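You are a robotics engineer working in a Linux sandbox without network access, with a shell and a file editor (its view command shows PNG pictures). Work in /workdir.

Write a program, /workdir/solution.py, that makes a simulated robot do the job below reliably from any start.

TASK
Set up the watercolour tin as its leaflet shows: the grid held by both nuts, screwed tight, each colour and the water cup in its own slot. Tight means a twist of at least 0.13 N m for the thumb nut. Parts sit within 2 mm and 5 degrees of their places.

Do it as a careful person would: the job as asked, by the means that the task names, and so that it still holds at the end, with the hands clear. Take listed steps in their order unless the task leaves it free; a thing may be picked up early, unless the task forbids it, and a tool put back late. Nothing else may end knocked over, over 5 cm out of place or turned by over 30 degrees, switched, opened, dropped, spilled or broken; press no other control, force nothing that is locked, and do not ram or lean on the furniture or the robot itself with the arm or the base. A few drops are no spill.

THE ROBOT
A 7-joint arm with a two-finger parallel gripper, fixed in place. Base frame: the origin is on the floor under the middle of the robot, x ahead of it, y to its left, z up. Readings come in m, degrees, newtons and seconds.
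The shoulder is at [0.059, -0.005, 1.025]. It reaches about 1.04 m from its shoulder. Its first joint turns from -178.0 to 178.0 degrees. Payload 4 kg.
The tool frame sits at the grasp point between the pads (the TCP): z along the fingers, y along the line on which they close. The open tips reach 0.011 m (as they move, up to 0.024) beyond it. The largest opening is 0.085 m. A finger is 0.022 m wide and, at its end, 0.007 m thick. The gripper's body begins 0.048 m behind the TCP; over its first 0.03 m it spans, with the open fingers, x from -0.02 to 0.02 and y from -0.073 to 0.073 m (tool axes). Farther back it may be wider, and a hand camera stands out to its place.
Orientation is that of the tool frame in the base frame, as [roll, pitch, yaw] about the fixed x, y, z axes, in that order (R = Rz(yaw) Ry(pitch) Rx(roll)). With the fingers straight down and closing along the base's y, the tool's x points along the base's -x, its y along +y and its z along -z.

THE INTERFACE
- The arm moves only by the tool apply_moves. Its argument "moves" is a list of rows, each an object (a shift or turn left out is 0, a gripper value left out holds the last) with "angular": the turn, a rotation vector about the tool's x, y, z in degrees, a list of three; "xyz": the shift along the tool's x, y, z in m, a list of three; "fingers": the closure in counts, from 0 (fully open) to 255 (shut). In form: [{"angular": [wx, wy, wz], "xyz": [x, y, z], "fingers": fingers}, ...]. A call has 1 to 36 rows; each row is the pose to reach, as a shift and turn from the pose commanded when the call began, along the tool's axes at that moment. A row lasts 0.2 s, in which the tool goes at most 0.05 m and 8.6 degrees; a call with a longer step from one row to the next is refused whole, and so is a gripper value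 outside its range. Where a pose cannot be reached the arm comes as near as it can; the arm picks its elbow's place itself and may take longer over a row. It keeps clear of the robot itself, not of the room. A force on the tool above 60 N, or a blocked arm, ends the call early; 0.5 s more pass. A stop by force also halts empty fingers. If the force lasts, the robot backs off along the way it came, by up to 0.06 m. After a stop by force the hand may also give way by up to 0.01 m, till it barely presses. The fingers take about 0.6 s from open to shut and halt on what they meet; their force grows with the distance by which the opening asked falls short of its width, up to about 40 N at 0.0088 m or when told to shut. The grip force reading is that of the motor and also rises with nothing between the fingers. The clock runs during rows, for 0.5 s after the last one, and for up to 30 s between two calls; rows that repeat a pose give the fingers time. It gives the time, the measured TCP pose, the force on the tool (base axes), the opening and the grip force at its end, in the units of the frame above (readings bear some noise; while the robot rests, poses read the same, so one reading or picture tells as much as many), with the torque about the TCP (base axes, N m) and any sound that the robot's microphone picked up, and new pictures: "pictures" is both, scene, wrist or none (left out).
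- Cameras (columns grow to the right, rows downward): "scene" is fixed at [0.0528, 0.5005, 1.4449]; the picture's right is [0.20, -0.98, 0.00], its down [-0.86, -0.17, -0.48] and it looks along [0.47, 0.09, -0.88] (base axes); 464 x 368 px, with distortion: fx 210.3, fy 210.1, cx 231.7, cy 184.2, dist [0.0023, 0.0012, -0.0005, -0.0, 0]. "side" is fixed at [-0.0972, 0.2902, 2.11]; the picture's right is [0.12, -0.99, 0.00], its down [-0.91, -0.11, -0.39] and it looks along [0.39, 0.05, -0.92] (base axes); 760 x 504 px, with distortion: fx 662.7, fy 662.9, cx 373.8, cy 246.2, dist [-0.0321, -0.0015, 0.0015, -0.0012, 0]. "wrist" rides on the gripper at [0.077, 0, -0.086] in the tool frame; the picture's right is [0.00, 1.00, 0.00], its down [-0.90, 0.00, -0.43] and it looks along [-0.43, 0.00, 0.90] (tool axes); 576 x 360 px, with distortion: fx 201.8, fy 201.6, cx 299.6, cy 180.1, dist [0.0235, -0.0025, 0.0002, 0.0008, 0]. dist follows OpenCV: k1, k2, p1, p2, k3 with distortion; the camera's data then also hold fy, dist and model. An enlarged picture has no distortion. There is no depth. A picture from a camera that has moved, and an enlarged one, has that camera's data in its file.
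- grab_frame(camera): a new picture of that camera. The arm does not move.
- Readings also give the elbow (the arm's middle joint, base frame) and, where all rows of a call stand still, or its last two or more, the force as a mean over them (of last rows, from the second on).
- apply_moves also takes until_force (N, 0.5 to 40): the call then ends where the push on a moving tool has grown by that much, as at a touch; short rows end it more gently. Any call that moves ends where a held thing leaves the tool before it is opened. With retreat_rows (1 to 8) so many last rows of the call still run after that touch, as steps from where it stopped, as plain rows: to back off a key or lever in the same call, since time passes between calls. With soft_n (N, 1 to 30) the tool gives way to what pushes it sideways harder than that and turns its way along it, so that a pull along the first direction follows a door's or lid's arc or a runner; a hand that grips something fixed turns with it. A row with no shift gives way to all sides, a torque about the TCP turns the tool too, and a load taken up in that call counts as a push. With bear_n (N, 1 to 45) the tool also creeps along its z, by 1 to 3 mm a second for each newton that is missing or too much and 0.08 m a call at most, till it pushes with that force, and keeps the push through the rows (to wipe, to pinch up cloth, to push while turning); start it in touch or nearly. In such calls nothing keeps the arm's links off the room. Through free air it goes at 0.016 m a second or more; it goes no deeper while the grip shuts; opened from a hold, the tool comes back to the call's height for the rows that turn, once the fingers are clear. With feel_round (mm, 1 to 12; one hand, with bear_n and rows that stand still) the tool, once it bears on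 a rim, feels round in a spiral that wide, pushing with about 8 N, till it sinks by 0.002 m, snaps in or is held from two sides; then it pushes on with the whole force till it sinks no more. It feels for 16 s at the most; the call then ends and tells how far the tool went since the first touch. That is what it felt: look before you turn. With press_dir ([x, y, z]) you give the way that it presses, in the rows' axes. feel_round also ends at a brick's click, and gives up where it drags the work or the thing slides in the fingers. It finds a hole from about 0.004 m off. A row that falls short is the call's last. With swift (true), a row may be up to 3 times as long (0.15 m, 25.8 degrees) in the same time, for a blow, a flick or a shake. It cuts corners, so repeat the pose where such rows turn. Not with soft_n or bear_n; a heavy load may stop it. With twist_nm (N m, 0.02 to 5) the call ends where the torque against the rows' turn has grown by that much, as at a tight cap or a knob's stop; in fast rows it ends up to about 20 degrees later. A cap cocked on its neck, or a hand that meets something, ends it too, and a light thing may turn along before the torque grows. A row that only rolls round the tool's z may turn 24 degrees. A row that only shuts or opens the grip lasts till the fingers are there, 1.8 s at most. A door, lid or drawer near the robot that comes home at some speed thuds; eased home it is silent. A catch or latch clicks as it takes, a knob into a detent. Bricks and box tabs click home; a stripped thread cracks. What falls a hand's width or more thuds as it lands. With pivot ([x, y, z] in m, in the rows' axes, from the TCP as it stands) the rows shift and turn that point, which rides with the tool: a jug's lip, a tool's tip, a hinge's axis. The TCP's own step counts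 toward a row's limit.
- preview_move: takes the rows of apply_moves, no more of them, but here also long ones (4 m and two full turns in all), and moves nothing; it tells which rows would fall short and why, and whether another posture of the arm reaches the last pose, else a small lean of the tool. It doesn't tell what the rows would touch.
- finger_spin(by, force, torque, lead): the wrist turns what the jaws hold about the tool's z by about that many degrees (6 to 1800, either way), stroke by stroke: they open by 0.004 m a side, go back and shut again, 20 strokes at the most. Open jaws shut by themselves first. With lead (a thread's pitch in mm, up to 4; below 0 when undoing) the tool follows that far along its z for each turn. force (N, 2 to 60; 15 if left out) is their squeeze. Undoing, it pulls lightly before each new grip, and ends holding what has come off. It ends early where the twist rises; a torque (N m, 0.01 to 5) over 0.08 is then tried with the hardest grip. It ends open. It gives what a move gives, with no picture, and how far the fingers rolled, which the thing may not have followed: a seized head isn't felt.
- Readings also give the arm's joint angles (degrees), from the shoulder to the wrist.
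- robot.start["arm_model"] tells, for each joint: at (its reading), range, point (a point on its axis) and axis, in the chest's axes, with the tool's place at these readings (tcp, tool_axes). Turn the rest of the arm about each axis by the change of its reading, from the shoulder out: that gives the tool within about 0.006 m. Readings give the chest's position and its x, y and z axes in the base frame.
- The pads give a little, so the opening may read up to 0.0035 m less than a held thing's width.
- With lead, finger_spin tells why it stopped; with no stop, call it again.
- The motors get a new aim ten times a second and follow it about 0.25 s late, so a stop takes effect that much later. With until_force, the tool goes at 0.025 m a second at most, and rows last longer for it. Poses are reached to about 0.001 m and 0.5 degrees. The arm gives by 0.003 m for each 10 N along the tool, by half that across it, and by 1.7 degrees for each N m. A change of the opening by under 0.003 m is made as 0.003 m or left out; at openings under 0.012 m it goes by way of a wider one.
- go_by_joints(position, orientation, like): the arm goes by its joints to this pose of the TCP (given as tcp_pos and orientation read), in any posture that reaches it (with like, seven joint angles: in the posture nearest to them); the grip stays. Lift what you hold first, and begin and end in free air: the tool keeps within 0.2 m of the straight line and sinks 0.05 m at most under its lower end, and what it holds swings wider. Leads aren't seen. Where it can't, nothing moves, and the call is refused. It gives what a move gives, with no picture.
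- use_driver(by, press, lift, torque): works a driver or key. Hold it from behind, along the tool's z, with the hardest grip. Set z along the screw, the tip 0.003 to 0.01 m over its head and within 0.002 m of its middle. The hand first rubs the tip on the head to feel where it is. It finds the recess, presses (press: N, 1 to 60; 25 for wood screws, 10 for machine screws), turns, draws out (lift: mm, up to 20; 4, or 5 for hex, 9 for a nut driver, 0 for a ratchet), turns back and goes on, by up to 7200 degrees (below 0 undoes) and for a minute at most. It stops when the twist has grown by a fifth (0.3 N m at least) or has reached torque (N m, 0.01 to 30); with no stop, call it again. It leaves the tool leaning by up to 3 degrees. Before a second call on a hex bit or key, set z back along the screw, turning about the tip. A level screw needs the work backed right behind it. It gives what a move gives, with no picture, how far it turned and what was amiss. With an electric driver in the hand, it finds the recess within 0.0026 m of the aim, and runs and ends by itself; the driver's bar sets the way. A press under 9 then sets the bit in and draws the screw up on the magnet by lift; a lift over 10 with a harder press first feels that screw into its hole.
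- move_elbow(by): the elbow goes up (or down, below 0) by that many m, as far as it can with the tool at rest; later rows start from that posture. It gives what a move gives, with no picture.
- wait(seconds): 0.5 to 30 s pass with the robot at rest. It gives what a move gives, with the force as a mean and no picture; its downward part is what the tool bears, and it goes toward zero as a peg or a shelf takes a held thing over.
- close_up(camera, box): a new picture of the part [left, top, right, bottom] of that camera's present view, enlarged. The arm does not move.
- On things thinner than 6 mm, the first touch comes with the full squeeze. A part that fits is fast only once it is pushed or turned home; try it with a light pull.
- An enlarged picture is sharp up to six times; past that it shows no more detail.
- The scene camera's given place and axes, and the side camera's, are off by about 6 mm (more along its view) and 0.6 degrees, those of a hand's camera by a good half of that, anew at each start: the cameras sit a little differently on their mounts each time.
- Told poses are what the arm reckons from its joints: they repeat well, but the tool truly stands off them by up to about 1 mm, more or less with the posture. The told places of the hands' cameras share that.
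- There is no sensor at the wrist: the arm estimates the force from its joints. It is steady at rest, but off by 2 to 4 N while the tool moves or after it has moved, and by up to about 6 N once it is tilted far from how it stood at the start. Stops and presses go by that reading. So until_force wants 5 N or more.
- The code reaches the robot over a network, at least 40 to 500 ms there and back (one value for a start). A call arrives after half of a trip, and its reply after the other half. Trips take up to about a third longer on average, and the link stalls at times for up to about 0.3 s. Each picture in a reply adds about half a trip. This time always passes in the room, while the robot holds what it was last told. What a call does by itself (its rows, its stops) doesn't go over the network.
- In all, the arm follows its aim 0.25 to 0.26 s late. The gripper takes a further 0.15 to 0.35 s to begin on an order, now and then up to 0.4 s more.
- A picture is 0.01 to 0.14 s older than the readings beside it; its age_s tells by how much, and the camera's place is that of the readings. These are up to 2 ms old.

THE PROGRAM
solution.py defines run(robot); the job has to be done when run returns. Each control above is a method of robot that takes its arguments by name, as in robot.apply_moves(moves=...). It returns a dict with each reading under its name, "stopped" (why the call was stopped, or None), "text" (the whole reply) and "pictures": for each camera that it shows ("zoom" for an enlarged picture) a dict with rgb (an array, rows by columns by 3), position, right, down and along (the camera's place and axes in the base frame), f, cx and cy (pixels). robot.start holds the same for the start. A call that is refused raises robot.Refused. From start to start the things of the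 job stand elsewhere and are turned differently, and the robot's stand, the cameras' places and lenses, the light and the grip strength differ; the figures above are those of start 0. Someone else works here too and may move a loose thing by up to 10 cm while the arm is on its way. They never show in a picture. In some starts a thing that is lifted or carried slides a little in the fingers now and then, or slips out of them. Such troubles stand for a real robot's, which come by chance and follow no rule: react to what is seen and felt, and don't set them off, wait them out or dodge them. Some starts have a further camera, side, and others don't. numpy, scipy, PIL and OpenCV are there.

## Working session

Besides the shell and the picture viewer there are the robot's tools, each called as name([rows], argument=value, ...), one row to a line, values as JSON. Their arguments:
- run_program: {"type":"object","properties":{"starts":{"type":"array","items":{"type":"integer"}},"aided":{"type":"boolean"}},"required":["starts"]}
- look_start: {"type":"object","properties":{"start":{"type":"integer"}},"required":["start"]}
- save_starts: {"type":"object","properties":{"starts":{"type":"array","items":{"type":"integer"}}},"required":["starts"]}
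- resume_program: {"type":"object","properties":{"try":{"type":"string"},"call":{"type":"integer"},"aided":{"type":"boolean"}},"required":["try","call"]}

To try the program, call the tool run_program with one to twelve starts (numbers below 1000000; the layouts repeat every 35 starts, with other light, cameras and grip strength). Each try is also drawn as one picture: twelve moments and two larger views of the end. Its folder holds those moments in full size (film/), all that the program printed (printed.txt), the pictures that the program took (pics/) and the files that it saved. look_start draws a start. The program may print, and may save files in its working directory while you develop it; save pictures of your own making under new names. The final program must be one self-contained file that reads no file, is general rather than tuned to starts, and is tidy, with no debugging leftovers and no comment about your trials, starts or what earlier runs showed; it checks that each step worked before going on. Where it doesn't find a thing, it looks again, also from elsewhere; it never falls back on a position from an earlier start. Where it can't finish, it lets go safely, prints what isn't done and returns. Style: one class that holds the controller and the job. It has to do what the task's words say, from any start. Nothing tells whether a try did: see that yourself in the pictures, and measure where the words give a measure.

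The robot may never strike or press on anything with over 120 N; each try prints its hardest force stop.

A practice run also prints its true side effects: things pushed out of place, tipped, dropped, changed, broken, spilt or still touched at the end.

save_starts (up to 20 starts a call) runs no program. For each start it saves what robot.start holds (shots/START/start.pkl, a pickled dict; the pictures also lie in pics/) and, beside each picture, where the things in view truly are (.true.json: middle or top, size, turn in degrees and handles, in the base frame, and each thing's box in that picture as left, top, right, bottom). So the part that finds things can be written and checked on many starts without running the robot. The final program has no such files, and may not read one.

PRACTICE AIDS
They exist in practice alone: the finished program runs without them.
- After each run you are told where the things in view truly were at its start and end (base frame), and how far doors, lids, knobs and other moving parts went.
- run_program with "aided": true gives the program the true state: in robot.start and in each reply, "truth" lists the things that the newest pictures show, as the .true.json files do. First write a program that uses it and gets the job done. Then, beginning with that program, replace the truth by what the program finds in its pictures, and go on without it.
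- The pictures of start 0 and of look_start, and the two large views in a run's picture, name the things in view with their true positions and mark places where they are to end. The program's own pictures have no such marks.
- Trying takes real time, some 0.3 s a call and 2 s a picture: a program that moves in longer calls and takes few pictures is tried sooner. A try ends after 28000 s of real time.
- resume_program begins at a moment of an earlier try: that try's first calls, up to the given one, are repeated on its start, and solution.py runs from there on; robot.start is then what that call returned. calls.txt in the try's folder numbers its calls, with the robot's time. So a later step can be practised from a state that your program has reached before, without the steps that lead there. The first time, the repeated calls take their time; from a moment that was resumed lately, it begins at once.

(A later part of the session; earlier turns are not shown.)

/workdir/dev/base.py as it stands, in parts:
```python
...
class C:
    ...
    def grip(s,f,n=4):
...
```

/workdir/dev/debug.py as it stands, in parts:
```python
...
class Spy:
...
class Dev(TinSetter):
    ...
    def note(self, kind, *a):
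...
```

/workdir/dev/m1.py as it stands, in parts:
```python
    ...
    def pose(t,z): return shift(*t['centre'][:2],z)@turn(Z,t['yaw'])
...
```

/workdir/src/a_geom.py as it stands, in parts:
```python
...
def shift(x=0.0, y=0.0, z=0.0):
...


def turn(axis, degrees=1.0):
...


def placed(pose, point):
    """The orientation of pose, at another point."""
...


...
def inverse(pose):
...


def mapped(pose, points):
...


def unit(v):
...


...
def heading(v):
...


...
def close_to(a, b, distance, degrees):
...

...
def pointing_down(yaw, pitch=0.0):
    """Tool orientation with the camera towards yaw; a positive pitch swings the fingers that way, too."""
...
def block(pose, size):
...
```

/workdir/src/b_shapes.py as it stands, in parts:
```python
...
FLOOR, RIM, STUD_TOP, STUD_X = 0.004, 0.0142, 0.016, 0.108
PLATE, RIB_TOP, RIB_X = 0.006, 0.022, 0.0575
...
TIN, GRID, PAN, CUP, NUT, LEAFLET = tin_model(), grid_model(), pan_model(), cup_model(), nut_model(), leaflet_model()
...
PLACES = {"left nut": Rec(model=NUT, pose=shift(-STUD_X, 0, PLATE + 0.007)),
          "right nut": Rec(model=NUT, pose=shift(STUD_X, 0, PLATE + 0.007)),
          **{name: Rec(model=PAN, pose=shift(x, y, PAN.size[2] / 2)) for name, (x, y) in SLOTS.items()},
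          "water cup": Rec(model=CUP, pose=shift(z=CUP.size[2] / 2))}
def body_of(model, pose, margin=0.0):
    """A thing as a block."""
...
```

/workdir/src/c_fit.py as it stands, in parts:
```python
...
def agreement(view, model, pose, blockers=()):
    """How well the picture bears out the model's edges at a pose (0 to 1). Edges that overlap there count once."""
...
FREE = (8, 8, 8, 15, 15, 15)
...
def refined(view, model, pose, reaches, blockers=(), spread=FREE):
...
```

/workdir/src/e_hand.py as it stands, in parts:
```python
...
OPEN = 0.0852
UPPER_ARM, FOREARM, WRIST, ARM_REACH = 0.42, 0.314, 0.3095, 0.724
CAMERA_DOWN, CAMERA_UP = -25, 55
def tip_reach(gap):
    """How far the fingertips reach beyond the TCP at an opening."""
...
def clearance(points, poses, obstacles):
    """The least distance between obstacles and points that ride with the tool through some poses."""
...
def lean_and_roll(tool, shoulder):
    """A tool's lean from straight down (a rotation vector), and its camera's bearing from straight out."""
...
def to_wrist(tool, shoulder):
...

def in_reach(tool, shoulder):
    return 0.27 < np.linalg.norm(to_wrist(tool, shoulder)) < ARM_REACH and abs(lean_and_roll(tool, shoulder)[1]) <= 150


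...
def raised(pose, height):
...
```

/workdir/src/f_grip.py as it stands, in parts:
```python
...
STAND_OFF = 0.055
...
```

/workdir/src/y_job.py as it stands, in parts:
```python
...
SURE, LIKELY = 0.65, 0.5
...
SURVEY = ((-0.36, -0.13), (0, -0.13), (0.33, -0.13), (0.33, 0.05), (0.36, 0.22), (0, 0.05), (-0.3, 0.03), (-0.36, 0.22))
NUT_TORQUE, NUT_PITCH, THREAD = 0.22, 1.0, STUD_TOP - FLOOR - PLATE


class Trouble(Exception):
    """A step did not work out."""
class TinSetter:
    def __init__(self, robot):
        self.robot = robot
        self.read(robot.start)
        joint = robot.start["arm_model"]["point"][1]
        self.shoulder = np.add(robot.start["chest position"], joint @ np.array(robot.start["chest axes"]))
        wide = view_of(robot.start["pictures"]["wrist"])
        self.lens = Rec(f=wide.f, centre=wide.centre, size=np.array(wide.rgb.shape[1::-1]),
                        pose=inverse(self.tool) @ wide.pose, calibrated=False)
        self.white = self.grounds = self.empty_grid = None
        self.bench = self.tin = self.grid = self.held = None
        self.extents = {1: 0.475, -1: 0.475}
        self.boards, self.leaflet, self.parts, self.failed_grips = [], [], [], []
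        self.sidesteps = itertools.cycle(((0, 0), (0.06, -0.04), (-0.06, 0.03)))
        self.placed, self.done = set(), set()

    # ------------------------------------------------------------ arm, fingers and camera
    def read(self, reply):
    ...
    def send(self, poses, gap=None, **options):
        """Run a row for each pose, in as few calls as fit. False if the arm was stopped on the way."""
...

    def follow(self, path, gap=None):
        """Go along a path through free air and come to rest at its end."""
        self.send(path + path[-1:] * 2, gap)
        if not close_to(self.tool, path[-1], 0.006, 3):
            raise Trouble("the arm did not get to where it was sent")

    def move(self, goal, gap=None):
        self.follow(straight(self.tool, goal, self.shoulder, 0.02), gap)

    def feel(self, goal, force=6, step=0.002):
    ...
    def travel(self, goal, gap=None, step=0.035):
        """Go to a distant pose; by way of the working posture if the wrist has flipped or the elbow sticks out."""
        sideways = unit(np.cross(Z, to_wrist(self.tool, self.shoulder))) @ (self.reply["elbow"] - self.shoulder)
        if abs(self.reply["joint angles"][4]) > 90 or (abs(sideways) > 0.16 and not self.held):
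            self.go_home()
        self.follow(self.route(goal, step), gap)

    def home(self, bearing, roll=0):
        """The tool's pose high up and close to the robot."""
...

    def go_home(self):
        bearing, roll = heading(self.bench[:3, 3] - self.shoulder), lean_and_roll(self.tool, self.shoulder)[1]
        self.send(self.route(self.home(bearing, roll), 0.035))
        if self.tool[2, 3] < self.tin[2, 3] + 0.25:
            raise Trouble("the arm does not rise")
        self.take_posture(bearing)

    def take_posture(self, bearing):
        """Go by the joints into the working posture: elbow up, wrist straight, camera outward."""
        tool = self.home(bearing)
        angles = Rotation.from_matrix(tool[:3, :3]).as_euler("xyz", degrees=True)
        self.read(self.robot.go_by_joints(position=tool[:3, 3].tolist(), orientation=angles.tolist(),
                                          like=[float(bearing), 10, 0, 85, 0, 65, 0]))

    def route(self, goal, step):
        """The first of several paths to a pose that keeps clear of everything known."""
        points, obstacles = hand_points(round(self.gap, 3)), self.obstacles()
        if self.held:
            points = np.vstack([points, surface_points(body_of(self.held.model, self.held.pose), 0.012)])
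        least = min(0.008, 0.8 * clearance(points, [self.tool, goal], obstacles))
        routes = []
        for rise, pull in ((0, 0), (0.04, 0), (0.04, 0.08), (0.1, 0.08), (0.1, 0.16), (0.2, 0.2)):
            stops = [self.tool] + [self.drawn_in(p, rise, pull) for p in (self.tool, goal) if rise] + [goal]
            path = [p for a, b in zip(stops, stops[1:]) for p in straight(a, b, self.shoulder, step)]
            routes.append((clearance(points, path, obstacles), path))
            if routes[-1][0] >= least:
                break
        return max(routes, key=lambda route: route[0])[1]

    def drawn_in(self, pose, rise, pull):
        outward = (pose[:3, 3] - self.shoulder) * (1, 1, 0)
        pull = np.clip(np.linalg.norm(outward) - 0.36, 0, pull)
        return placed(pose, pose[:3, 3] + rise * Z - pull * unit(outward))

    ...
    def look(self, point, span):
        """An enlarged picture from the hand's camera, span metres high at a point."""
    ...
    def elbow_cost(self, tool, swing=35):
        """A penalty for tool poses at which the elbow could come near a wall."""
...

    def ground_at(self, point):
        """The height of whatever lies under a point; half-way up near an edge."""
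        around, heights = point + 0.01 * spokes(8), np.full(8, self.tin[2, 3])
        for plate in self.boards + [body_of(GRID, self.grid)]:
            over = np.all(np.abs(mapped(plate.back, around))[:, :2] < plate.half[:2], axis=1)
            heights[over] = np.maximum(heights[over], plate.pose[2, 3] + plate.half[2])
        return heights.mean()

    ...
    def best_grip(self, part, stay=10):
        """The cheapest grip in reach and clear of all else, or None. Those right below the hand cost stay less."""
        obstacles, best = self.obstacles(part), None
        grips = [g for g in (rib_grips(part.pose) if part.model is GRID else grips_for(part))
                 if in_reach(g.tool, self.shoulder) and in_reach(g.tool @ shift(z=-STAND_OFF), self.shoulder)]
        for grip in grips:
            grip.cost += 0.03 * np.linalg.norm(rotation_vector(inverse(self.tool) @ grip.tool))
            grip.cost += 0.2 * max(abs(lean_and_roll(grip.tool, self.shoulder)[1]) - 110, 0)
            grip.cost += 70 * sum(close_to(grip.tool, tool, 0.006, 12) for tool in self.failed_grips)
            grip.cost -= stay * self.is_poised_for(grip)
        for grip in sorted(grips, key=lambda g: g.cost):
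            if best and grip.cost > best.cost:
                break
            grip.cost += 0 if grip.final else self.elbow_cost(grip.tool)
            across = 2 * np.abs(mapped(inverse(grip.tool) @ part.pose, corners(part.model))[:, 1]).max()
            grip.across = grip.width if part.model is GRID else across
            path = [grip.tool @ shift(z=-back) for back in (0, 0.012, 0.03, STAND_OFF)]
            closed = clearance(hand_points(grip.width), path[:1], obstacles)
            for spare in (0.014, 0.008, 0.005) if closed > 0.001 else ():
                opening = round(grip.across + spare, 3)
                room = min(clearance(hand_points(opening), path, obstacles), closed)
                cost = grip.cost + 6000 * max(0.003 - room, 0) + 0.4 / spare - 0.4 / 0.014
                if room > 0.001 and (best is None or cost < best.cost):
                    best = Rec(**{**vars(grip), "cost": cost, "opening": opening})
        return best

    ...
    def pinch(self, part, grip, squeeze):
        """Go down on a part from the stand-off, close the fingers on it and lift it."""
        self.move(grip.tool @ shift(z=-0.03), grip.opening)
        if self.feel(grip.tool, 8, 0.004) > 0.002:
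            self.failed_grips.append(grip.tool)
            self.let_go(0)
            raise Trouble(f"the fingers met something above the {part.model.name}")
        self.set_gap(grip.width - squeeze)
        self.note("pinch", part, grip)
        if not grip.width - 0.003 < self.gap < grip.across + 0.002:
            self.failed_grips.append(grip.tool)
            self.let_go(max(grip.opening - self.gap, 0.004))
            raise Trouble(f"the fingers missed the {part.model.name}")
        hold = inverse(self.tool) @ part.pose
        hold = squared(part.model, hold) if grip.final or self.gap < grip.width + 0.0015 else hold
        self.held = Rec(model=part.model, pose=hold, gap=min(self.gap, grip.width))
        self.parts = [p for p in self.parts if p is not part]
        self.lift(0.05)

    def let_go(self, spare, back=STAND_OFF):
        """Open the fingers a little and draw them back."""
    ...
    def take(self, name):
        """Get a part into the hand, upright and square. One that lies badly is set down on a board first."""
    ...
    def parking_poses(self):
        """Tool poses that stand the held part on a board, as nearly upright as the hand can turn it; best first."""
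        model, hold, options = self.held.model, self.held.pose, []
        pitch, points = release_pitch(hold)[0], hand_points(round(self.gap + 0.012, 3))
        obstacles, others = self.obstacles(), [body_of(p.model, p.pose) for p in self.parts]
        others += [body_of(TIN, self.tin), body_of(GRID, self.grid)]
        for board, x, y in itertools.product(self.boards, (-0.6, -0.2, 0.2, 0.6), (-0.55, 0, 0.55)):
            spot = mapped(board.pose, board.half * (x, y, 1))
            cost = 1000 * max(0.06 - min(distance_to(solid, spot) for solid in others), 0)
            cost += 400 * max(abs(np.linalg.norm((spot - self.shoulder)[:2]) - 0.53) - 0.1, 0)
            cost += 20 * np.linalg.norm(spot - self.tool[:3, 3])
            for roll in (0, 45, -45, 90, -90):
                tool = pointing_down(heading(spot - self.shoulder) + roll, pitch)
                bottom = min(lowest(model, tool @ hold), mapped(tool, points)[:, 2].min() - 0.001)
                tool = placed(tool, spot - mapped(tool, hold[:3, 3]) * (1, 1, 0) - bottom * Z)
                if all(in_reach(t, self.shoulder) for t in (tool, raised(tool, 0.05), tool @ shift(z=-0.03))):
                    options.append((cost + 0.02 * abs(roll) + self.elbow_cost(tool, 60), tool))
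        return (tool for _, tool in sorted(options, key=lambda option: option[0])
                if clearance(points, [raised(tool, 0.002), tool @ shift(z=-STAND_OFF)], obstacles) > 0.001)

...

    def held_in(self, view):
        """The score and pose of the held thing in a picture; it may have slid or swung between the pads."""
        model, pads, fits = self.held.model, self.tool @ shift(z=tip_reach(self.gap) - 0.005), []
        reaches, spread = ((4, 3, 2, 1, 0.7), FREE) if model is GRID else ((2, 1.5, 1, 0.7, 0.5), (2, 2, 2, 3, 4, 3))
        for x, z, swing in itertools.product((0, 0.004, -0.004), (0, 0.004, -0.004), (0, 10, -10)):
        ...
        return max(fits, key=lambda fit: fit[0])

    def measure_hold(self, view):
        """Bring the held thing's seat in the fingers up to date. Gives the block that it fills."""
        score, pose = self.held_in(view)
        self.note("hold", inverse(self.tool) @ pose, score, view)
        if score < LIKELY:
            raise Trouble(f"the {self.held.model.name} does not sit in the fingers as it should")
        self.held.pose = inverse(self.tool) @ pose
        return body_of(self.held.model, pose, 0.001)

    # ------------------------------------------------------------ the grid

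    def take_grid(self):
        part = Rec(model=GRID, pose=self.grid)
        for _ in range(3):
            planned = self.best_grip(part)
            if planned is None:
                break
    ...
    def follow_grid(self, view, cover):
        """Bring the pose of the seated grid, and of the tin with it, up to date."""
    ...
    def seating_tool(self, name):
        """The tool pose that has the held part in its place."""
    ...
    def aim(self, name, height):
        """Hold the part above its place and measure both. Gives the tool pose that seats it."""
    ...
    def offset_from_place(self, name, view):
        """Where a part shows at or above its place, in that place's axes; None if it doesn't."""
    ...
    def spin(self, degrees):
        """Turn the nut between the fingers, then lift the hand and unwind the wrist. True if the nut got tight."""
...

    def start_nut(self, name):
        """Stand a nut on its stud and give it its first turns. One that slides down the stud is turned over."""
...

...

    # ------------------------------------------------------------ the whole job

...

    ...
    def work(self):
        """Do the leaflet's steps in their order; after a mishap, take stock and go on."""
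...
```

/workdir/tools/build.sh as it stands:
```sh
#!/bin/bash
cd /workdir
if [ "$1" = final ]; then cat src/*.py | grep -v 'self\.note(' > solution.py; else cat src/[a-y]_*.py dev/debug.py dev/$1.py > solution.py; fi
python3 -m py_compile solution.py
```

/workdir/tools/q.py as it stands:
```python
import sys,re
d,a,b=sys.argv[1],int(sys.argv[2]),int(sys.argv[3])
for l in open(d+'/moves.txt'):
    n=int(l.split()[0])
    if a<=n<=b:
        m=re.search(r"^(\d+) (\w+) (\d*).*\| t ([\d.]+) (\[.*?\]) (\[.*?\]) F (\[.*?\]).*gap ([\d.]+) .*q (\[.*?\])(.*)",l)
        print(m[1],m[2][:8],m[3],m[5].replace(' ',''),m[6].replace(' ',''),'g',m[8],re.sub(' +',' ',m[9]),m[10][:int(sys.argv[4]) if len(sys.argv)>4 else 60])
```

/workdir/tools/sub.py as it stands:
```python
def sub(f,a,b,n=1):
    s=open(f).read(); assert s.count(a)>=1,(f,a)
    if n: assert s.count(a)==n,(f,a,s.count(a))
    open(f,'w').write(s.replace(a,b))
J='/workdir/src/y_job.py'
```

```bash
cd /workdir && cat > dev/m5.py <<'E'
class D2(Dev):
    def feel(self, goal, force=6, step=0.002):
        left = super().feel(goal, force, step)
        return 1 if self.held and self.held.model is NUT and step == 0.002 and left > 0.003 and left < 0.008 else left
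    def fit_nut(self, name):
        self.start_nut(name)
        view = self.look(mapped(self.grid, PLACES[name].pose[:3, 3]), 0.08)
        self.follow_grid(view, view.hand); self.offset_from_place(name, view)
    def steps_left(self):
        return [n for n in ('grid', 'left nut', 'right nut') if n not in self.done]
    def inspect(self): pass
def run(robot):
    D2(Spy(robot)).work()
    print(''.join(l[:110].rstrip() + '\n' for l in open('log.txt') if 'on stud' in l or 'placed' in l))
E
tools/build.sh m5
```

```text
(no output)
```

run_program(starts=[21,63,98,52,43], aided=true)

```text
start 21: the program ran to its end; ended at 380 s after 120 calls; force stops 0; side effects: none; picture: runs/022_start21/film.png
truly, at the start (base frame, m): studio paint tin middle [0.298, 0.417, 0.749], turned -45.0 degrees; pan grid middle [0.081, 0.639, 0.76], turned -45.0 degrees; water cup middle [-0.103, 0.596, 0.751], turned -37.0 degrees; yellow paint pan middle [0.288, 0.236, 0.748], turned 130.0 degrees; orange paint pan middle [0.485, 0.327, 0.757], turned -171.0 degrees; red paint pan middle [0.56, 0.008, 0.748], turned 15.0 degrees; pink paint pan middle [0.439, 0.432, 0.748], turned -39.0 degrees; purple paint pan middle [0.084, 0.383, 0.748], turned -152.0 degrees; blue paint pan middle [0.333, 0.197, 0.757], turned 83.0 degrees; teal paint pan middle [0.407, 0.115, 0.757], turned -4.0 degrees; green paint pan middle [0.569, 0.099, 0.755], turned -163.0 degrees; brown paint pan middle [0.559, 0.162, 0.757], turned -53.0 degrees; black paint pan middle [0.378, 0.247, 0.757], turned -146.0 degrees; thumb nut middle [-0.026, 0.476, 0.747], turned 34.0 degrees; thumb nut middle [0.177, 0.34, 0.747], turned -162.0 degrees; pan board middle [0.482, 0.191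, 0.744], turned -45.0 degrees
truly, at the end (base frame, m): studio paint tin middle [0.298, 0.416, 0.749], turned -45.0 degrees; pan grid middle [0.298, 0.417, 0.755], turned -45.0 degrees; water cup middle [-0.103, 0.596, 0.751], turned -37.0 degrees; yellow paint pan middle [0.288, 0.236, 0.748], turned 130.0 degrees; orange paint pan middle [0.485, 0.327, 0.757], turned -171.0 degrees; red paint pan middle [0.56, 0.008, 0.748], turned 15.0 degrees; pink paint pan middle [0.439, 0.432, 0.748], turned -39.0 degrees; purple paint pan middle [0.084, 0.383, 0.748], turned -152.0 degrees; blue paint pan middle [0.333, 0.197, 0.757], turned 83.0 degrees; teal paint pan middle [0.407, 0.115, 0.757], turned -4.0 degrees; green paint pan middle [0.569, 0.099, 0.755], turned -163.0 degrees; brown paint pan middle [0.559, 0.162, 0.757], turned -53.0 degrees; black paint pan middle [0.378, 0.247, 0.757], turned -146.0 degrees; thumb nut middle [0.375, 0.34, 0.761], turned 69.0 degrees; thumb nut middle [0.222, 0.493, 0.761], turned -157.0 degrees; pan board middle [0.482, 0.191, 0.744], turned -45.0 degrees
Setback at the grid: the grid is not where it was.
The tin is set up.
99 219s pose nut on stud 0.97 [ 0.05 -0.82  5.55  0.72 -0.72 44.5 ]
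103 280s placed left nut score 0.96 [-0.43  0.34  4.34 -1.1   0.03 -0.04] v058
116 323s pose nut on stud 0.95 [ 0.54 -0.77  5.14 -0.23 -0.09 66.71]
120 379s placed right nut score 0.97 [ 0.23 -0.99  4.23 -1.16  0.54 -0.05] v063

start 63: the program ran to its end; ended at 532 s after 215 calls; force stops 0; side effects: none; picture: runs/022_start63/film.png
truly, at the start (base frame, m): studio paint tin middle [0.475, 0.311, 0.749], turned -45.0 degrees; pan grid middle [0.265, 0.526, 0.76], turned -48.0 degrees; water cup middle [0.094, 0.658, 0.754], turned 110.0 degrees; yellow paint pan middle [0.87, 0.208, 0.748], turned -179.0 degrees; orange paint pan middle [0.376, 0.226, 0.748], turned -33.0 degrees; red paint pan middle [0.782, -0.01, 0.748], turned -7.0 degrees; pink paint pan middle [0.765, 0.122, 0.757], turned 79.0 degrees; purple paint pan middle [0.611, -0.091, 0.748], turned 137.0 degrees; blue paint pan middle [0.637, 0.07, 0.757], turned 106.0 degrees; teal paint pan middle [0.68, 0.306, 0.748], turned 60.0 degrees; green paint pan middle [0.56, 0.179, 0.751], turned 55.0 degrees; brown paint pan middle [0.736, 0.056, 0.757], turned -53.0 degrees; black paint pan middle [0.571, 0.053, 0.757], turned -12.0 degrees; thumb nut middle [0.118, 0.463, 0.75], turned -45.0 degrees; thumb nut middle [0.254, 0.293, 0.747], turned -130.0 degrees; grid board middle [0.24, 0.504, 0.744], turned -48.0 degrees
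truly, at the end (base frame, m): studio paint tin middle [0.475, 0.313, 0.749], turned -45.0 degrees; pan grid middle [0.475, 0.313, 0.755], turned -45.0 degrees; water cup middle [0.094, 0.658, 0.754], turned 110.0 degrees; yellow paint pan middle [0.87, 0.208, 0.748], turned -179.0 degrees; orange paint pan middle [0.376, 0.226, 0.748], turned -33.0 degrees; red paint pan middle [0.782, -0.01, 0.748], turned -7.0 degrees; pink paint pan middle [0.765, 0.122, 0.757], turned 79.0 degrees; purple paint pan middle [0.611, -0.091, 0.748], turned 137.0 degrees; blue paint pan middle [0.637, 0.07, 0.757], turned 106.0 degrees; teal paint pan middle [0.68, 0.306, 0.748], turned 60.0 degrees; green paint pan middle [0.56, 0.179, 0.751], turned 55.0 degrees; brown paint pan middle [0.736, 0.055, 0.757], turned -53.0 degrees; black paint pan middle [0.571, 0.053, 0.757], turned -12.0 degrees; thumb nut middle [0.551, 0.236, 0.761], turned -174.0 degrees; thumb nut middle [0.399, 0.389, 0.761], turned -116.0 degrees; pan board middle [0.659, 0.085, 0.744], turned -45.0 degrees
Setback at the right nut: the nut slipped out of the fingers.
Setback at the right nut: the fingers missed the nut.
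The tin is set up.
88 146s pose nut on stud 0.96 [ 0.2  -0.48  5.43  0.46  0.51 37.7 ]
92 202s placed left nut score 0.94 [-0.2  -1.38  2.49  0.67  0.45 -0.37] v052
168 350s pose nut on stud 1.00 [-0.09 -2.45 -0.84  0.21 -0.2  55.66]
211 458s pose nut on stud 0.82 [-0.01 -2.48  3.03 -1.91  0.91 35.84]
215 532s placed right nut score 0.95 [ 0.62 -1.47  3.37  0.19  0.41 -0.05] v099

start 98: the program ran to its end; ended at 369 s after 155 calls; force stops 0; side effects: none; picture: runs/022_start98/film.png
truly, at the start (base frame, m): studio paint tin middle [0.475, 0.311, 0.749], turned -45.0 degrees; pan grid middle [0.265, 0.526, 0.76], turned -48.0 degrees; water cup middle [0.094, 0.658, 0.754], turned 110.0 degrees; yellow paint pan middle [0.87, 0.208, 0.748], turned -179.0 degrees; orange paint pan middle [0.376, 0.226, 0.748], turned -33.0 degrees; red paint pan middle [0.782, -0.01, 0.748], turned -7.0 degrees; pink paint pan middle [0.765, 0.122, 0.757], turned 79.0 degrees; purple paint pan middle [0.611, -0.091, 0.748], turned 137.0 degrees; blue paint pan middle [0.637, 0.07, 0.757], turned 106.0 degrees; teal paint pan middle [0.68, 0.306, 0.748], turned 60.0 degrees; green paint pan middle [0.56, 0.179, 0.751], turned 55.0 degrees; brown paint pan middle [0.736, 0.056, 0.757], turned -53.0 degrees; black paint pan middle [0.571, 0.053, 0.757], turned -12.0 degrees; thumb nut middle [0.118, 0.463, 0.75], turned -45.0 degrees; thumb nut middle [0.254, 0.293, 0.747], turned -130.0 degrees; pan board middle [0.659, 0.085, 0.744], turned -45.0 degrees
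truly, at the end (base frame, m): studio paint tin middle [0.477, 0.312, 0.749], turned -44.0 degrees; pan grid middle [0.477, 0.312, 0.755], turned -44.0 degrees; water cup middle [0.094, 0.658, 0.754], turned 110.0 degrees; yellow paint pan middle [0.87, 0.208, 0.748], turned -179.0 degrees; orange paint pan middle [0.376, 0.226, 0.748], turned -33.0 degrees; red paint pan middle [0.782, -0.01, 0.748], turned -7.0 degrees; pink paint pan middle [0.765, 0.122, 0.757], turned 79.0 degrees; purple paint pan middle [0.611, -0.091, 0.748], turned 137.0 degrees; blue paint pan middle [0.637, 0.07, 0.757], turned 106.0 degrees; teal paint pan middle [0.68, 0.306, 0.748], turned 60.0 degrees; green paint pan middle [0.56, 0.179, 0.751], turned 55.0 degrees; brown paint pan middle [0.736, 0.056, 0.757], turned -53.0 degrees; black paint pan middle [0.571, 0.053, 0.757], turned -12.0 degrees; thumb nut middle [0.554, 0.237, 0.761], turned -113.0 degrees; thumb nut middle [0.399, 0.387, 0.761], turned -111.0 degrees; pan board middle [0.659, 0.085, 0.744], turned -45.0 degrees
Setback at the left nut: the nut is not where it was.
The tin is set up.
134 232s pose nut on stud 0.97 [ 0.1  -1.56  5.86  0.31  0.67 61.32]
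138 288s placed left nut score 0.93 [-0.43 -1.06  3.96  0.44 -0.72 -0.19] v075
151 312s pose nut on stud 0.95 [ 0.33  1.88  5.65  0.76  0.22 79.91]
155 369s placed right nut score 0.93 [-0.04 -0.21  4.5  -0.95  0.4   0.05] v080

start 52: the program ran to its end; ended at 222 s after 104 calls; force stops 0; side effects: none; picture: runs/022_start52/film.png
truly, at the start (base frame, m): studio paint tin middle [0.44, 0.346, 0.749], turned -45.0 degrees; pan grid middle [0.225, 0.572, 0.76], turned -42.0 degrees; water cup middle [0.029, 0.524, 0.754], turned 128.0 degrees; yellow paint pan middle [0.773, 0.287, 0.748], turned -180.0 degrees; orange paint pan middle [0.605, 0.163, 0.757], turned 4.0 degrees; red paint pan middle [0.78, 0.147, 0.757], turned 132.0 degrees; pink paint pan middle [0.345, 0.21, 0.748], turned 67.0 degrees; purple paint pan middle [0.772, 0.025, 0.748], turned 5.0 degrees; blue paint pan middle [0.541, 0.137, 0.757], turned -50.0 degrees; teal paint pan middle [0.593, 0.079, 0.757], turned -17.0 degrees; green paint pan middle [0.673, 0.207, 0.757], turned -48.0 degrees; brown paint pan middle [0.703, 0.081, 0.757], turned -48.0 degrees; black paint pan middle [0.465, 0.087, 0.757], turned 123.0 degrees; thumb nut middle [0.173, 0.421, 0.75], turned -38.0 degrees; thumb nut middle [0.306, 0.26, 0.747], turned 141.0 degrees; pan board middle [0.624, 0.103, 0.744], turned -40.0 degrees
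truly, at the end (base frame, m): studio paint tin middle [0.44, 0.347, 0.749], turned -45.0 degrees; pan grid middle [0.44, 0.347, 0.755], turned -45.0 degrees; water cup middle [0.029, 0.524, 0.754], turned 128.0 degrees; yellow paint pan middle [0.773, 0.287, 0.748], turned -180.0 degrees; orange paint pan middle [0.605, 0.163, 0.757], turned 4.0 degrees; red paint pan middle [0.78, 0.147, 0.757], turned 132.0 degrees; pink paint pan middle [0.345, 0.21, 0.748], turned 67.0 degrees; purple paint pan middle [0.772, 0.025, 0.748], turned 5.0 degrees; blue paint pan middle [0.541, 0.137, 0.757], turned -50.0 degrees; teal paint pan middle [0.593, 0.079, 0.757], turned -17.0 degrees; green paint pan middle [0.673, 0.207, 0.757], turned -48.0 degrees; brown paint pan middle [0.703, 0.081, 0.757], turned -48.0 degrees; black paint pan middle [0.465, 0.087, 0.757], turned 123.0 degrees; thumb nut middle [0.173, 0.421, 0.75], turned -38.0 degrees; thumb nut middle [0.364, 0.424, 0.761], turned 158.0 degrees; grid board middle [0.202, 0.547, 0.744], turned -42.0 degrees
Setback at the right nut: the arm does not rise.
Setback at the right nut: the arm does not rise.
Setback at the right nut: the arm does not rise.
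Setback at the right nut: the arm does not rise.
Setback at the right nut: the arm does not rise.
Setback at the right nut: the arm does not rise.
Setback at the right nut: the arm does not rise.
Setback at the right nut: the arm does not rise.
Not done: right nut
89 147s pose nut on stud 0.97 [-0.95  0.18  5.74 -0.01  0.6  45.85]
93 210s placed left nut score 0.96 [-0.86 -0.43  3.72  0.64  0.1   0.88] v052

start 43: the program ran to its end; ended at 324 s after 99 calls; force stops 0; side effects: none; picture: runs/022_start43/film.png
truly, at the start (base frame, m): studio paint tin middle [0.404, 0.453, 0.749], turned -45.0 degrees; pan grid middle [0.183, 0.682, 0.76], turned -41.0 degrees; water cup middle [0.059, 0.592, 0.759], turned 33.0 degrees; yellow paint pan middle [0.285, 0.378, 0.748], turned -45.0 degrees; orange paint pan middle [0.683, 0.368, 0.751], turned -101.0 degrees; red paint pan middle [0.33, 0.297, 0.748], turned 116.0 degrees; pink paint pan middle [0.594, 0.293, 0.757], turned -114.0 degrees; purple paint pan middle [0.363, 0.224, 0.748], turned -142.0 degrees; blue paint pan middle [0.5, 0.121, 0.755], turned -91.0 degrees; teal paint pan middle [0.52, 0.261, 0.757], turned -65.0 degrees; green paint pan middle [0.75, 0.166, 0.748], turned 166.0 degrees; brown paint pan middle [0.665, 0.204, 0.757], turned -55.0 degrees; black paint pan middle [0.767, 0.254, 0.755], turned -99.0 degrees; thumb nut middle [0.16, 0.506, 0.75], turned -35.0 degrees; thumb nut middle [0.255, 0.41, 0.747], turned 34.0 degrees; pan board middle [0.589, 0.236, 0.744], turned -47.0 degrees
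truly, at the end (base frame, m): studio paint tin middle [0.403, 0.453, 0.749], turned -45.0 degrees; pan grid middle [0.403, 0.453, 0.755], turned -44.0 degrees; water cup middle [0.059, 0.592, 0.759], turned 33.0 degrees; yellow paint pan middle [0.285, 0.378, 0.748], turned -45.0 degrees; orange paint pan middle [0.683, 0.368, 0.751], turned -101.0 degrees; red paint pan middle [0.33, 0.297, 0.748], turned 116.0 degrees; pink paint pan middle [0.594, 0.293, 0.757], turned -114.0 degrees; purple paint pan middle [0.363, 0.224, 0.748], turned -142.0 degrees; blue paint pan middle [0.5, 0.121, 0.755], turned -91.0 degrees; teal paint pan middle [0.52, 0.261, 0.757], turned -65.0 degrees; green paint pan middle [0.75, 0.166, 0.748], turned 166.0 degrees; brown paint pan middle [0.665, 0.204, 0.757], turned -55.0 degrees; black paint pan middle [0.767, 0.254, 0.755], turned -99.0 degrees; thumb nut middle [0.48, 0.377, 0.761], turned -112.0 degrees; thumb nut middle [0.326, 0.529, 0.761], turned 68.0 degrees; pan board middle [0.589, 0.236, 0.744], turned -47.0 degrees
The tin is set up.
66 140s pose nut on stud 0.94 [-0.4  -0.81  5.94  1.07 -0.39 92.02]
70 202s placed left nut score 0.95 [-0.12 -0.33  3.25 -0.65 -0.43  0.17] v034
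94 266s pose nut on stud 0.98 [  0.13  -0.75   5.13   0.23  -0.39 -33.17]
99 324s placed right nut score 0.94 [ 0.09 -0.72  3.7  -1.05  0.17 -0.07] v040
```

```bash
cd /workdir && python3 tools/q.py runs/022_start52 93 100 260; grep -c go_by runs/022_start*/moves.txt; grep -B3 'on stud 0.82' runs/022_start63/log.txt | cut -c1-120; ls runs/022_start63/*.jpg | tail -4
```

```text
94 apply_mo 12 [0.1254,0.3847,0.8092] [159.6,-42.8,65.8] g 0.0296 [154 58 58 141 0 -11 -60]   []
96 apply_mo 12 [0.1364,0.3776,0.8244] [161.9,-42.6,62.7] g 0.0296 [152 53 60 142 2 -11 -58]   ["out of reach, approached as far as the arm can: row 1 (row 1: the arm would meet the robot's body; short by 0.012 m and 1.0 degrees)"]
97 apply_mo 11 [0.1367,0.3773,0.8241] [161.9,-42.5,62.8] g 0.0296 [152 53 60 142 2 -11 -58]   ["out of reach, approached as far as the arm can: row 1 (row 1: the arm would meet the robot's body; short by 0.034 m and 4.0 degrees)"]
98 apply_mo 11 [0.1367,0.3773,0.824] [161.9,-42.5,62.8] g 0.0296 [152 53 60 142 2 -11 -58]   ["out of reach, approached as far as the arm can: row 1 (row 1: the arm would meet the robot's body; short by 0.034 m and 4.0 degrees)"]
99 apply_mo 11 [0.1366,0.3773,0.8241] [161.9,-42.5,62.7] g 0.0296 [152 53 60 142 2 -11 -58]   ["out of reach, approached as far as the arm can: row 1 (row 1: the arm would meet the robot's body; short by 0.034 m and 4.0 degrees)"]
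100 apply_mo 11 [0.1367,0.3773,0.8241] [161.9,-42.5,62.7] g 0.0296 [152 53 60 142 2 -11 -58]   ["out of reach, approached as far as the arm can: row 1 (row 1: the arm would meet the robot's body; short by 0.034 m and 4.0 degrees)"]
runs/022_start21/moves.txt:1
runs/022_start43/moves.txt:1
runs/022_start52/moves.txt:1
runs/022_start63/moves.txt:3
runs/022_start98/moves.txt:2
208 438s error [ 0.24  0.22  8.89 -0.07 -0.39 40.34] F [2.0, -1.4, 1.6] 
209 440s error [ 0.15  0.23  5.08  0.52  0.05 40.34] F [0.9, 0.5, 1.2] stopped
210 458s error [ 0.23  1.04 -3.92  0.12 -0.14 35.84] F [1.8, -1.8, 9.6] 
211 458s pose nut on stud 0.82 [-0.01 -2.48  3.03 -1.91  0.91 35.84]
runs/022_start63/v096_hold.jpg
runs/022_start63/v097_follow.jpg
runs/022_start63/v098_follow.jpg
runs/022_start63/v099_placed.jpg
```

```bash
cd /workdir && cat > solution.py <<'E'
import numpy as np
from scipy.spatial.transform import Rotation as R
def show(tag, r):
    print(tag, r['tcp_pos'], r['orientation'], np.round(r['joint angles']), r['elbow'], [l[:200] for l in r['text'].split('\n') if 'reach' in l or 'elbow' in l[:30] and 'elbow:' not in l])
def run(robot):
    r = robot.start; show('start', r)
    M = R.from_euler('xyz', r['orientation'], degrees=True).as_matrix()
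    for name, d in (('up', (0, 0, 1)), ('out', (0.2, 1, 0.5))):
        p = robot.preview_move(moves=[dict(xyz=(M.T @ np.array(d) * 0.03 * k).tolist()) for k in range(1, 7)]); print(name, p['text'][:400])
    r = robot.move_elbow(by=0.3); show('elbow', r); print(r['text'][-400:])
    M = R.from_euler('xyz', r['orientation'], degrees=True).as_matrix()
    r = robot.apply_moves(moves=[dict(xyz=(M.T @ np.array((0, 0, 1)) * 0.03 * k).tolist()) for k in range(1, 7)]); show('up', r)
E
```

```text
(no output)
```

resume_program(try="runs/022_start52", call=97, aided=true)

```text
start 52: the program ran to its end; ended at 218 s after 4 calls; force stops 0; side effects: none; picture: runs/023_start52/film.png
truly, at the start (base frame, m): studio paint tin middle [0.44, 0.346, 0.749], turned -45.0 degrees; pan grid middle [0.225, 0.572, 0.76], turned -42.0 degrees; water cup middle [0.029, 0.524, 0.754], turned 128.0 degrees; yellow paint pan middle [0.773, 0.287, 0.748], turned -180.0 degrees; orange paint pan middle [0.605, 0.163, 0.757], turned 4.0 degrees; red paint pan middle [0.78, 0.147, 0.757], turned 132.0 degrees; pink paint pan middle [0.345, 0.21, 0.748], turned 67.0 degrees; purple paint pan middle [0.772, 0.025, 0.748], turned 5.0 degrees; blue paint pan middle [0.541, 0.137, 0.757], turned -50.0 degrees; teal paint pan middle [0.593, 0.079, 0.757], turned -17.0 degrees; green paint pan middle [0.673, 0.207, 0.757], turned -48.0 degrees; brown paint pan middle [0.703, 0.081, 0.757], turned -48.0 degrees; black paint pan middle [0.465, 0.087, 0.757], turned 123.0 degrees; thumb nut middle [0.173, 0.421, 0.75], turned -38.0 degrees; thumb nut middle [0.306, 0.26, 0.747], turned 141.0 degrees; pan board middle [0.624, 0.103, 0.744], turned -40.0 degrees
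truly, at the end (base frame, m): studio paint tin middle [0.44, 0.347, 0.749], turned -45.0 degrees; pan grid middle [0.44, 0.347, 0.755], turned -45.0 degrees; water cup middle [0.029, 0.524, 0.754], turned 128.0 degrees; yellow paint pan middle [0.773, 0.287, 0.748], turned -180.0 degrees; orange paint pan middle [0.605, 0.163, 0.757], turned 4.0 degrees; red paint pan middle [0.78, 0.147, 0.757], turned 132.0 degrees; pink paint pan middle [0.345, 0.21, 0.748], turned 67.0 degrees; purple paint pan middle [0.772, 0.025, 0.748], turned 5.0 degrees; blue paint pan middle [0.541, 0.137, 0.757], turned -50.0 degrees; teal paint pan middle [0.593, 0.079, 0.757], turned -17.0 degrees; green paint pan middle [0.673, 0.207, 0.757], turned -48.0 degrees; brown paint pan middle [0.703, 0.081, 0.757], turned -48.0 degrees; black paint pan middle [0.465, 0.087, 0.757], turned 123.0 degrees; thumb nut middle [0.173, 0.421, 0.75], turned -38.0 degrees; thumb nut middle [0.364, 0.424, 0.761], turned 158.0 degrees; grid board middle [0.202, 0.547, 0.744], turned -42.0 degrees
start [0.1367, 0.3774, 0.8242] [161.9, -42.5, 62.8] [152.  53.  60. 142.   2. -11. -58.] [-0.2389, 0.1651, 1.271] ["out of reach, approached as far as the arm can: row 1 (row 1: the arm would meet the robot's body; short by 0.034 m and 4.0 degrees)"]
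up would fall short: row 1, 2, 3, 4, 5, 6 (row 1: the arm would meet the robot's body; short by 0.03 m and 0.0 degrees; no clear posture reaches the last pose from here; it does with the tool turned by [5.0, 10.0, 10.0] degrees about the base axes)
out every row is in reach
elbow [0.1367, 0.3774, 0.8242] [161.9, -42.5, 62.8] [152.  53.  60. 142.   2. -11. -58.] [-0.2389, 0.1651, 1.271] ['out of reach, approached as far as the arm can: row 1']
4, 0.8242]
orientation: [161.9, -42.5, 62.8]
ft_force: [-2.3, -0.5, -0.6]
wrist_torque: [-0.07, -0.24, -0.31]
finger_gap: 0.0296
gripper_force: 0.1
joint angles: [152.5, 53.4, 60.0, 142.5, 1.7, -10.8, -58.5]
elbow: [-0.2389, 0.1651, 1.271]
out of reach, approached as far as the arm can: row 1
chest position: [-0.0001, -0.0001, 1.0248]
chest axes: [[1.0, 0.0, 0.0], [0.0, 1.0, 0.0], [0.0, 0.0, 1.0]]
up [0.1366, 0.3774, 0.8242] [161.9, -42.5, 62.8] [152.  53.  60. 142.   2. -11. -58.] [-0.2389, 0.1651, 1.271] ["out of reach, approached as far as the arm can: row 1 (row 1: the arm would meet the robot's body; short by 0.03 m and 0.0 degrees)"]
```

```bash
cd /workdir && python3 - <<'E'
exec(open('tools/sub.py').read())
H='src/e_hand.py'
sub(H,'UPPER_ARM, FOREARM, WRIST, ARM_REACH = 0.42, 0.314, 0.3095, 0.724','UPPER_ARM, FOREARM, WRIST = 0.42, 0.314, 0.3095')
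sub(H,'''def in_reach(tool, shoulder):
    return 0.27 < np.linalg.norm(to_wrist(tool, shoulder)) < ARM_REACH and abs(lean_and_roll(tool, shoulder)[1]) <= 150
''','''def slack(tool, shoulder):
    """How far the arm is from being folded up or stretched out."""
    span = np.linalg.norm(to_wrist(tool, shoulder))
    return min(span - 0.295, UPPER_ARM + FOREARM - 0.01 - span)


def in_reach(tool, shoulder):
    return slack(tool, shoulder) > 0 and abs(lean_and_roll(tool, shoulder)[1]) <= 150
''')
s=open(J).read()
def rep(start,end,new):
    global s
    a=s.index(start); b=s.index(end,a); s=s[:a]+new+s[b:]
rep('    def follow(self','    def move(self','''    def follow(self, path, gap=None):
        """Go along a path through free air and come to rest at its end."""
        self.send(path + path[-1:] * 2, gap)
        self.astray = not close_to(self.tool, path[-1], 0.006, 3)
        if self.astray:
            self.bad_poses.append(path[-1])
            raise Trouble("the arm did not get to where it was sent")

''')
rep('    def go_home(self','    def take_posture(','''    def go_home(self):
        """Rise and take the working posture. An arm that is too folded to rise first reaches out a little."""
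        bearing = heading(self.bench[:3, 3] - self.shoulder)
        for _ in range(3):
            self.send(self.route(self.home(bearing, lean_and_roll(self.tool, self.shoulder)[1]), 0.035))
            if self.tool[2, 3] > self.tin[2, 3] + 0.25:
                return self.take_posture(bearing)
            way = unit(to_wrist(self.tool, self.shoulder) * (1, 1, 0)) + Z / 2
            self.send([shift(*length * way) @ self.tool for length in (0.02, 0.04, 0.06)])
        raise Trouble("the arm does not rise")

''')
rep('    def held_in(self','    # ------------------------------------------------------------ the grid','''    def measure_hold(self, view):
        """Find how the held thing sits between the pads, where it may have slid or swung. Gives its block."""
        model, pads, fits = self.held.model, self.tool @ shift(z=tip_reach(self.gap) - 0.005), []
        reaches, spread = ((4, 3, 2, 1, 0.7), FREE) if model is GRID else ((2, 1.5, 1, 0.7, 0.5), (2, 2, 2, 3, 4, 3))
        for x, z, swing in itertools.product((0, 0.004, -0.004), (0, 0.004, -0.004), (0, 10, -10)):
            guess = pads @ shift(x, 0, z) @ turn(Y, swing) @ inverse(pads) @ self.tool @ self.held.pose
            pose = refined(view, model, guess, reaches, view.hand, spread)
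            fits.append((agreement(view, model, pose, view.hand) + 0.03 * (x == z == swing == 0), pose))
        score, pose = max(fits, key=lambda fit: fit[0])
        self.note("hold", inverse(self.tool) @ pose, score, view)
        if score < LIKELY:
            raise Trouble(f"the {model.name} does not sit in the fingers as it should")
        self.held.pose = inverse(self.tool) @ pose
        return body_of(model, pose, 0.001)

''')
rep('    def start_nut(self','    # ------------------------------------------------------------ the whole job','''    def look_at_nut(self, name):
        """Poise the open fingers over a nut on its stud. Gives its offset from its place."""
        place = PLACES[name].pose
        self.travel(raised(self.grid @ place @ NUT_GRIP, 0.025), 0.034)
        view = self.look(mapped(self.grid, place[:3, 3]), 0.08)
        self.follow_grid(view, view.hand + [body_of(NUT, raised(self.grid @ place, 0.006))])
        offset = self.offset_from_place(name, view)
        if offset is None or np.hypot(*offset[:2, 3]) > 0.004:
            self.placed.remove(name)
            raise Trouble(f"the {name} is not on its stud")
        return offset[:3, 3]

    def start_nut(self, name):
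        """Stand a nut on its stud. One that slides down it unturned is upside down, and is turned over."""
        for _ in range(3):
            self.take(name)
            self.travel(raised(self.seating_tool(name), 0.045))
            goal = self.aim(name, 0.024)
            self.move(raised(goal, THREAD + 0.003))
            self.note("error", self.grid @ PLACES[name].pose)
            if self.feel(goal) > THREAD + 0.0005:
                self.note("error", self.grid @ PLACES[name].pose)
                self.send([self.tool] * 3, bear_n=8, feel_round=2)
            self.note("error", self.grid @ PLACES[name].pose)
            self.placed.add(name)
            if self.tool[2, 3] - goal[2, 3] > THREAD / 2:
                self.spin(720)
                return
            self.let_go(0.012, 0.025)
            offset = self.look_at_nut(name)
            if offset[2] > 0.4 * THREAD:
                return
            self.placed.remove(name)
            pose = self.grid @ PLACES[name].pose @ shift(*offset[:2]) @ turn(X, 180)
            self.parts.append(Rec(model=NUT, pose=pose, score=1.0))
        raise Trouble(f"the {name} does not take the thread")

    def fit_nut(self, name):
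        """Run a nut down its stud till it is seen on the grid and has twice taken the full twist."""
        if name not in self.placed:
            self.start_nut(name)
        stops = []
        for _ in range(10):
            x, y, height = self.look_at_nut(name)
            if sum(stops) >= 2 and stops[-1] and height < 0.0025:
                return
            tool = self.grid @ PLACES[name].pose @ shift(x, y, max(height, 0)) @ NUT_GRIP
            self.move(raised(tool, 0.012))
            if self.feel(tool, 8, 0.003) > 0.002:
                self.let_go(0)
                raise Trouble(f"the fingers met something above the {name}")
            stops.append(self.spin(360 if any(stops) else 1800))
        raise Trouble(f"the {name} does not get tight")

''')
open(J,'w').write(s)
sub(J,'''STUD_TOP - FLOOR - PLATE
''','''STUD_TOP - FLOOR - PLATE
NUT_GRIP = pointing_down(90) @ shift(z=NUT.tip_depth - tip_reach(NUT.size[0]))
''')
sub(J,'self.failed_grips.append','self.bad_poses.append',2)
sub(J,'self.boards, self.leaflet, self.parts, self.failed_grips = [], [], [], []','self.boards, self.leaflet, self.parts, self.bad_poses = [], [], [], []')
sub(J,'''        self.placed, self.done = set(), set()
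''','''        self.placed, self.done, self.astray = set(), set(), False
''')
sub(J,'''            grip.cost += 70 * sum(close_to(grip.tool, tool, 0.006, 12) for tool in self.failed_grips)
''','''            grip.cost += self.mishap_cost(grip.tool) + self.mishap_cost(grip.tool @ shift(z=-STAND_OFF))
''')
sub(J,'''    def ground_at(self''','''    def mishap_cost(self, tool):
        """A penalty for tool poses that the hand has failed to reach or to grip at."""
        return 70 * sum(close_to(tool, pose, 0.006, 12) for pose in self.bad_poses)

    def ground_at(self''')
sub(J,'''                    options.append((cost + 0.02 * abs(roll) + self.elbow_cost(tool, 60), tool))''','''                    risk = self.elbow_cost(tool, 60) + self.mishap_cost(raised(tool, 0.035))
                    options.append((cost + 0.02 * abs(roll) + risk, tool))''')
sub(J,'''        if abs(self.reply["joint angles"][4]) > 90 or (abs''','''        if self.astray or abs(self.reply["joint angles"][4]) > 90 or (abs''')
sub(J,'''"""Go to a distant pose; by way of the working posture if the wrist has flipped or the elbow sticks out."""''','''"""Go to a distant pose; by way of the working posture if the arm is stuck, twisted or splayed."""''')
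sub(J,'''        least = min(0.008, 0.8 * clearance(points, [self.tool, goal], obstacles))
        routes = []
        for rise, pull in ((0, 0), (0.04, 0), (0.04, 0.08), (0.1, 0.08), (0.1, 0.16), (0.2, 0.2)):
''','''
        def room(poses):
            return min(clearance(points, poses, obstacles), *(slack(pose, self.shoulder) + 0.02 for pose in poses))

        routes, least = [], min(0.008, 0.8 * room([self.tool, goal]))
        for rise, pull in ((0, 0), (0.04, 0), (0.04, 0.08), (0.06, -0.06), (0.1, 0.08), (0.1, 0.16), (0.2, 0.2)):
''')
sub(J,'routes.append((clearance(points, path, obstacles), path))','routes.append((room(path), path))')
sub(J,'pull = np.clip(np.linalg.norm(outward) - 0.36, 0, pull)','pull = min(max(np.linalg.norm(outward) - 0.36, 0), pull)')
sub(J,'''"""The first of several paths to a pose that keeps clear of everything known."""''','''"""The first of several paths to a pose that stays in reach and keeps clear of everything known."""''')
E
tools/build.sh m3; sed -n 30,140p src/y_job.py | grep -n 'astray\|def '
```

```text
1:        self.placed, self.done, self.astray = set(), set(), False
5:    def read(self, reply):
10:    def send(self, poses, gap=None, **options):
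27:    def follow(self, path, gap=None):
30:        self.astray = not close_to(self.tool, path[-1], 0.006, 3)
31:        if self.astray:
35:    def move(self, goal, gap=None):
38:    def feel(self, goal, force=6, step=0.002):
43:    def set_gap(self, gap):
46:    def lift(self, height):
49:    def travel(self, goal, gap=None, step=0.035):
52:        if self.astray or abs(self.reply["joint angles"][4]) > 90 or (abs(sideways) > 0.16 and not self.held):
56:    def home(self, bearing, roll=0):
61:    def go_home(self):
72:    def take_posture(self, bearing):
79:    def route(self, goal, step):
85:        def room(poses):
97:    def drawn_in(self, pose, rise, pull):
102:    def viewed(self, picture):
108:    def look(self, point, span):
```

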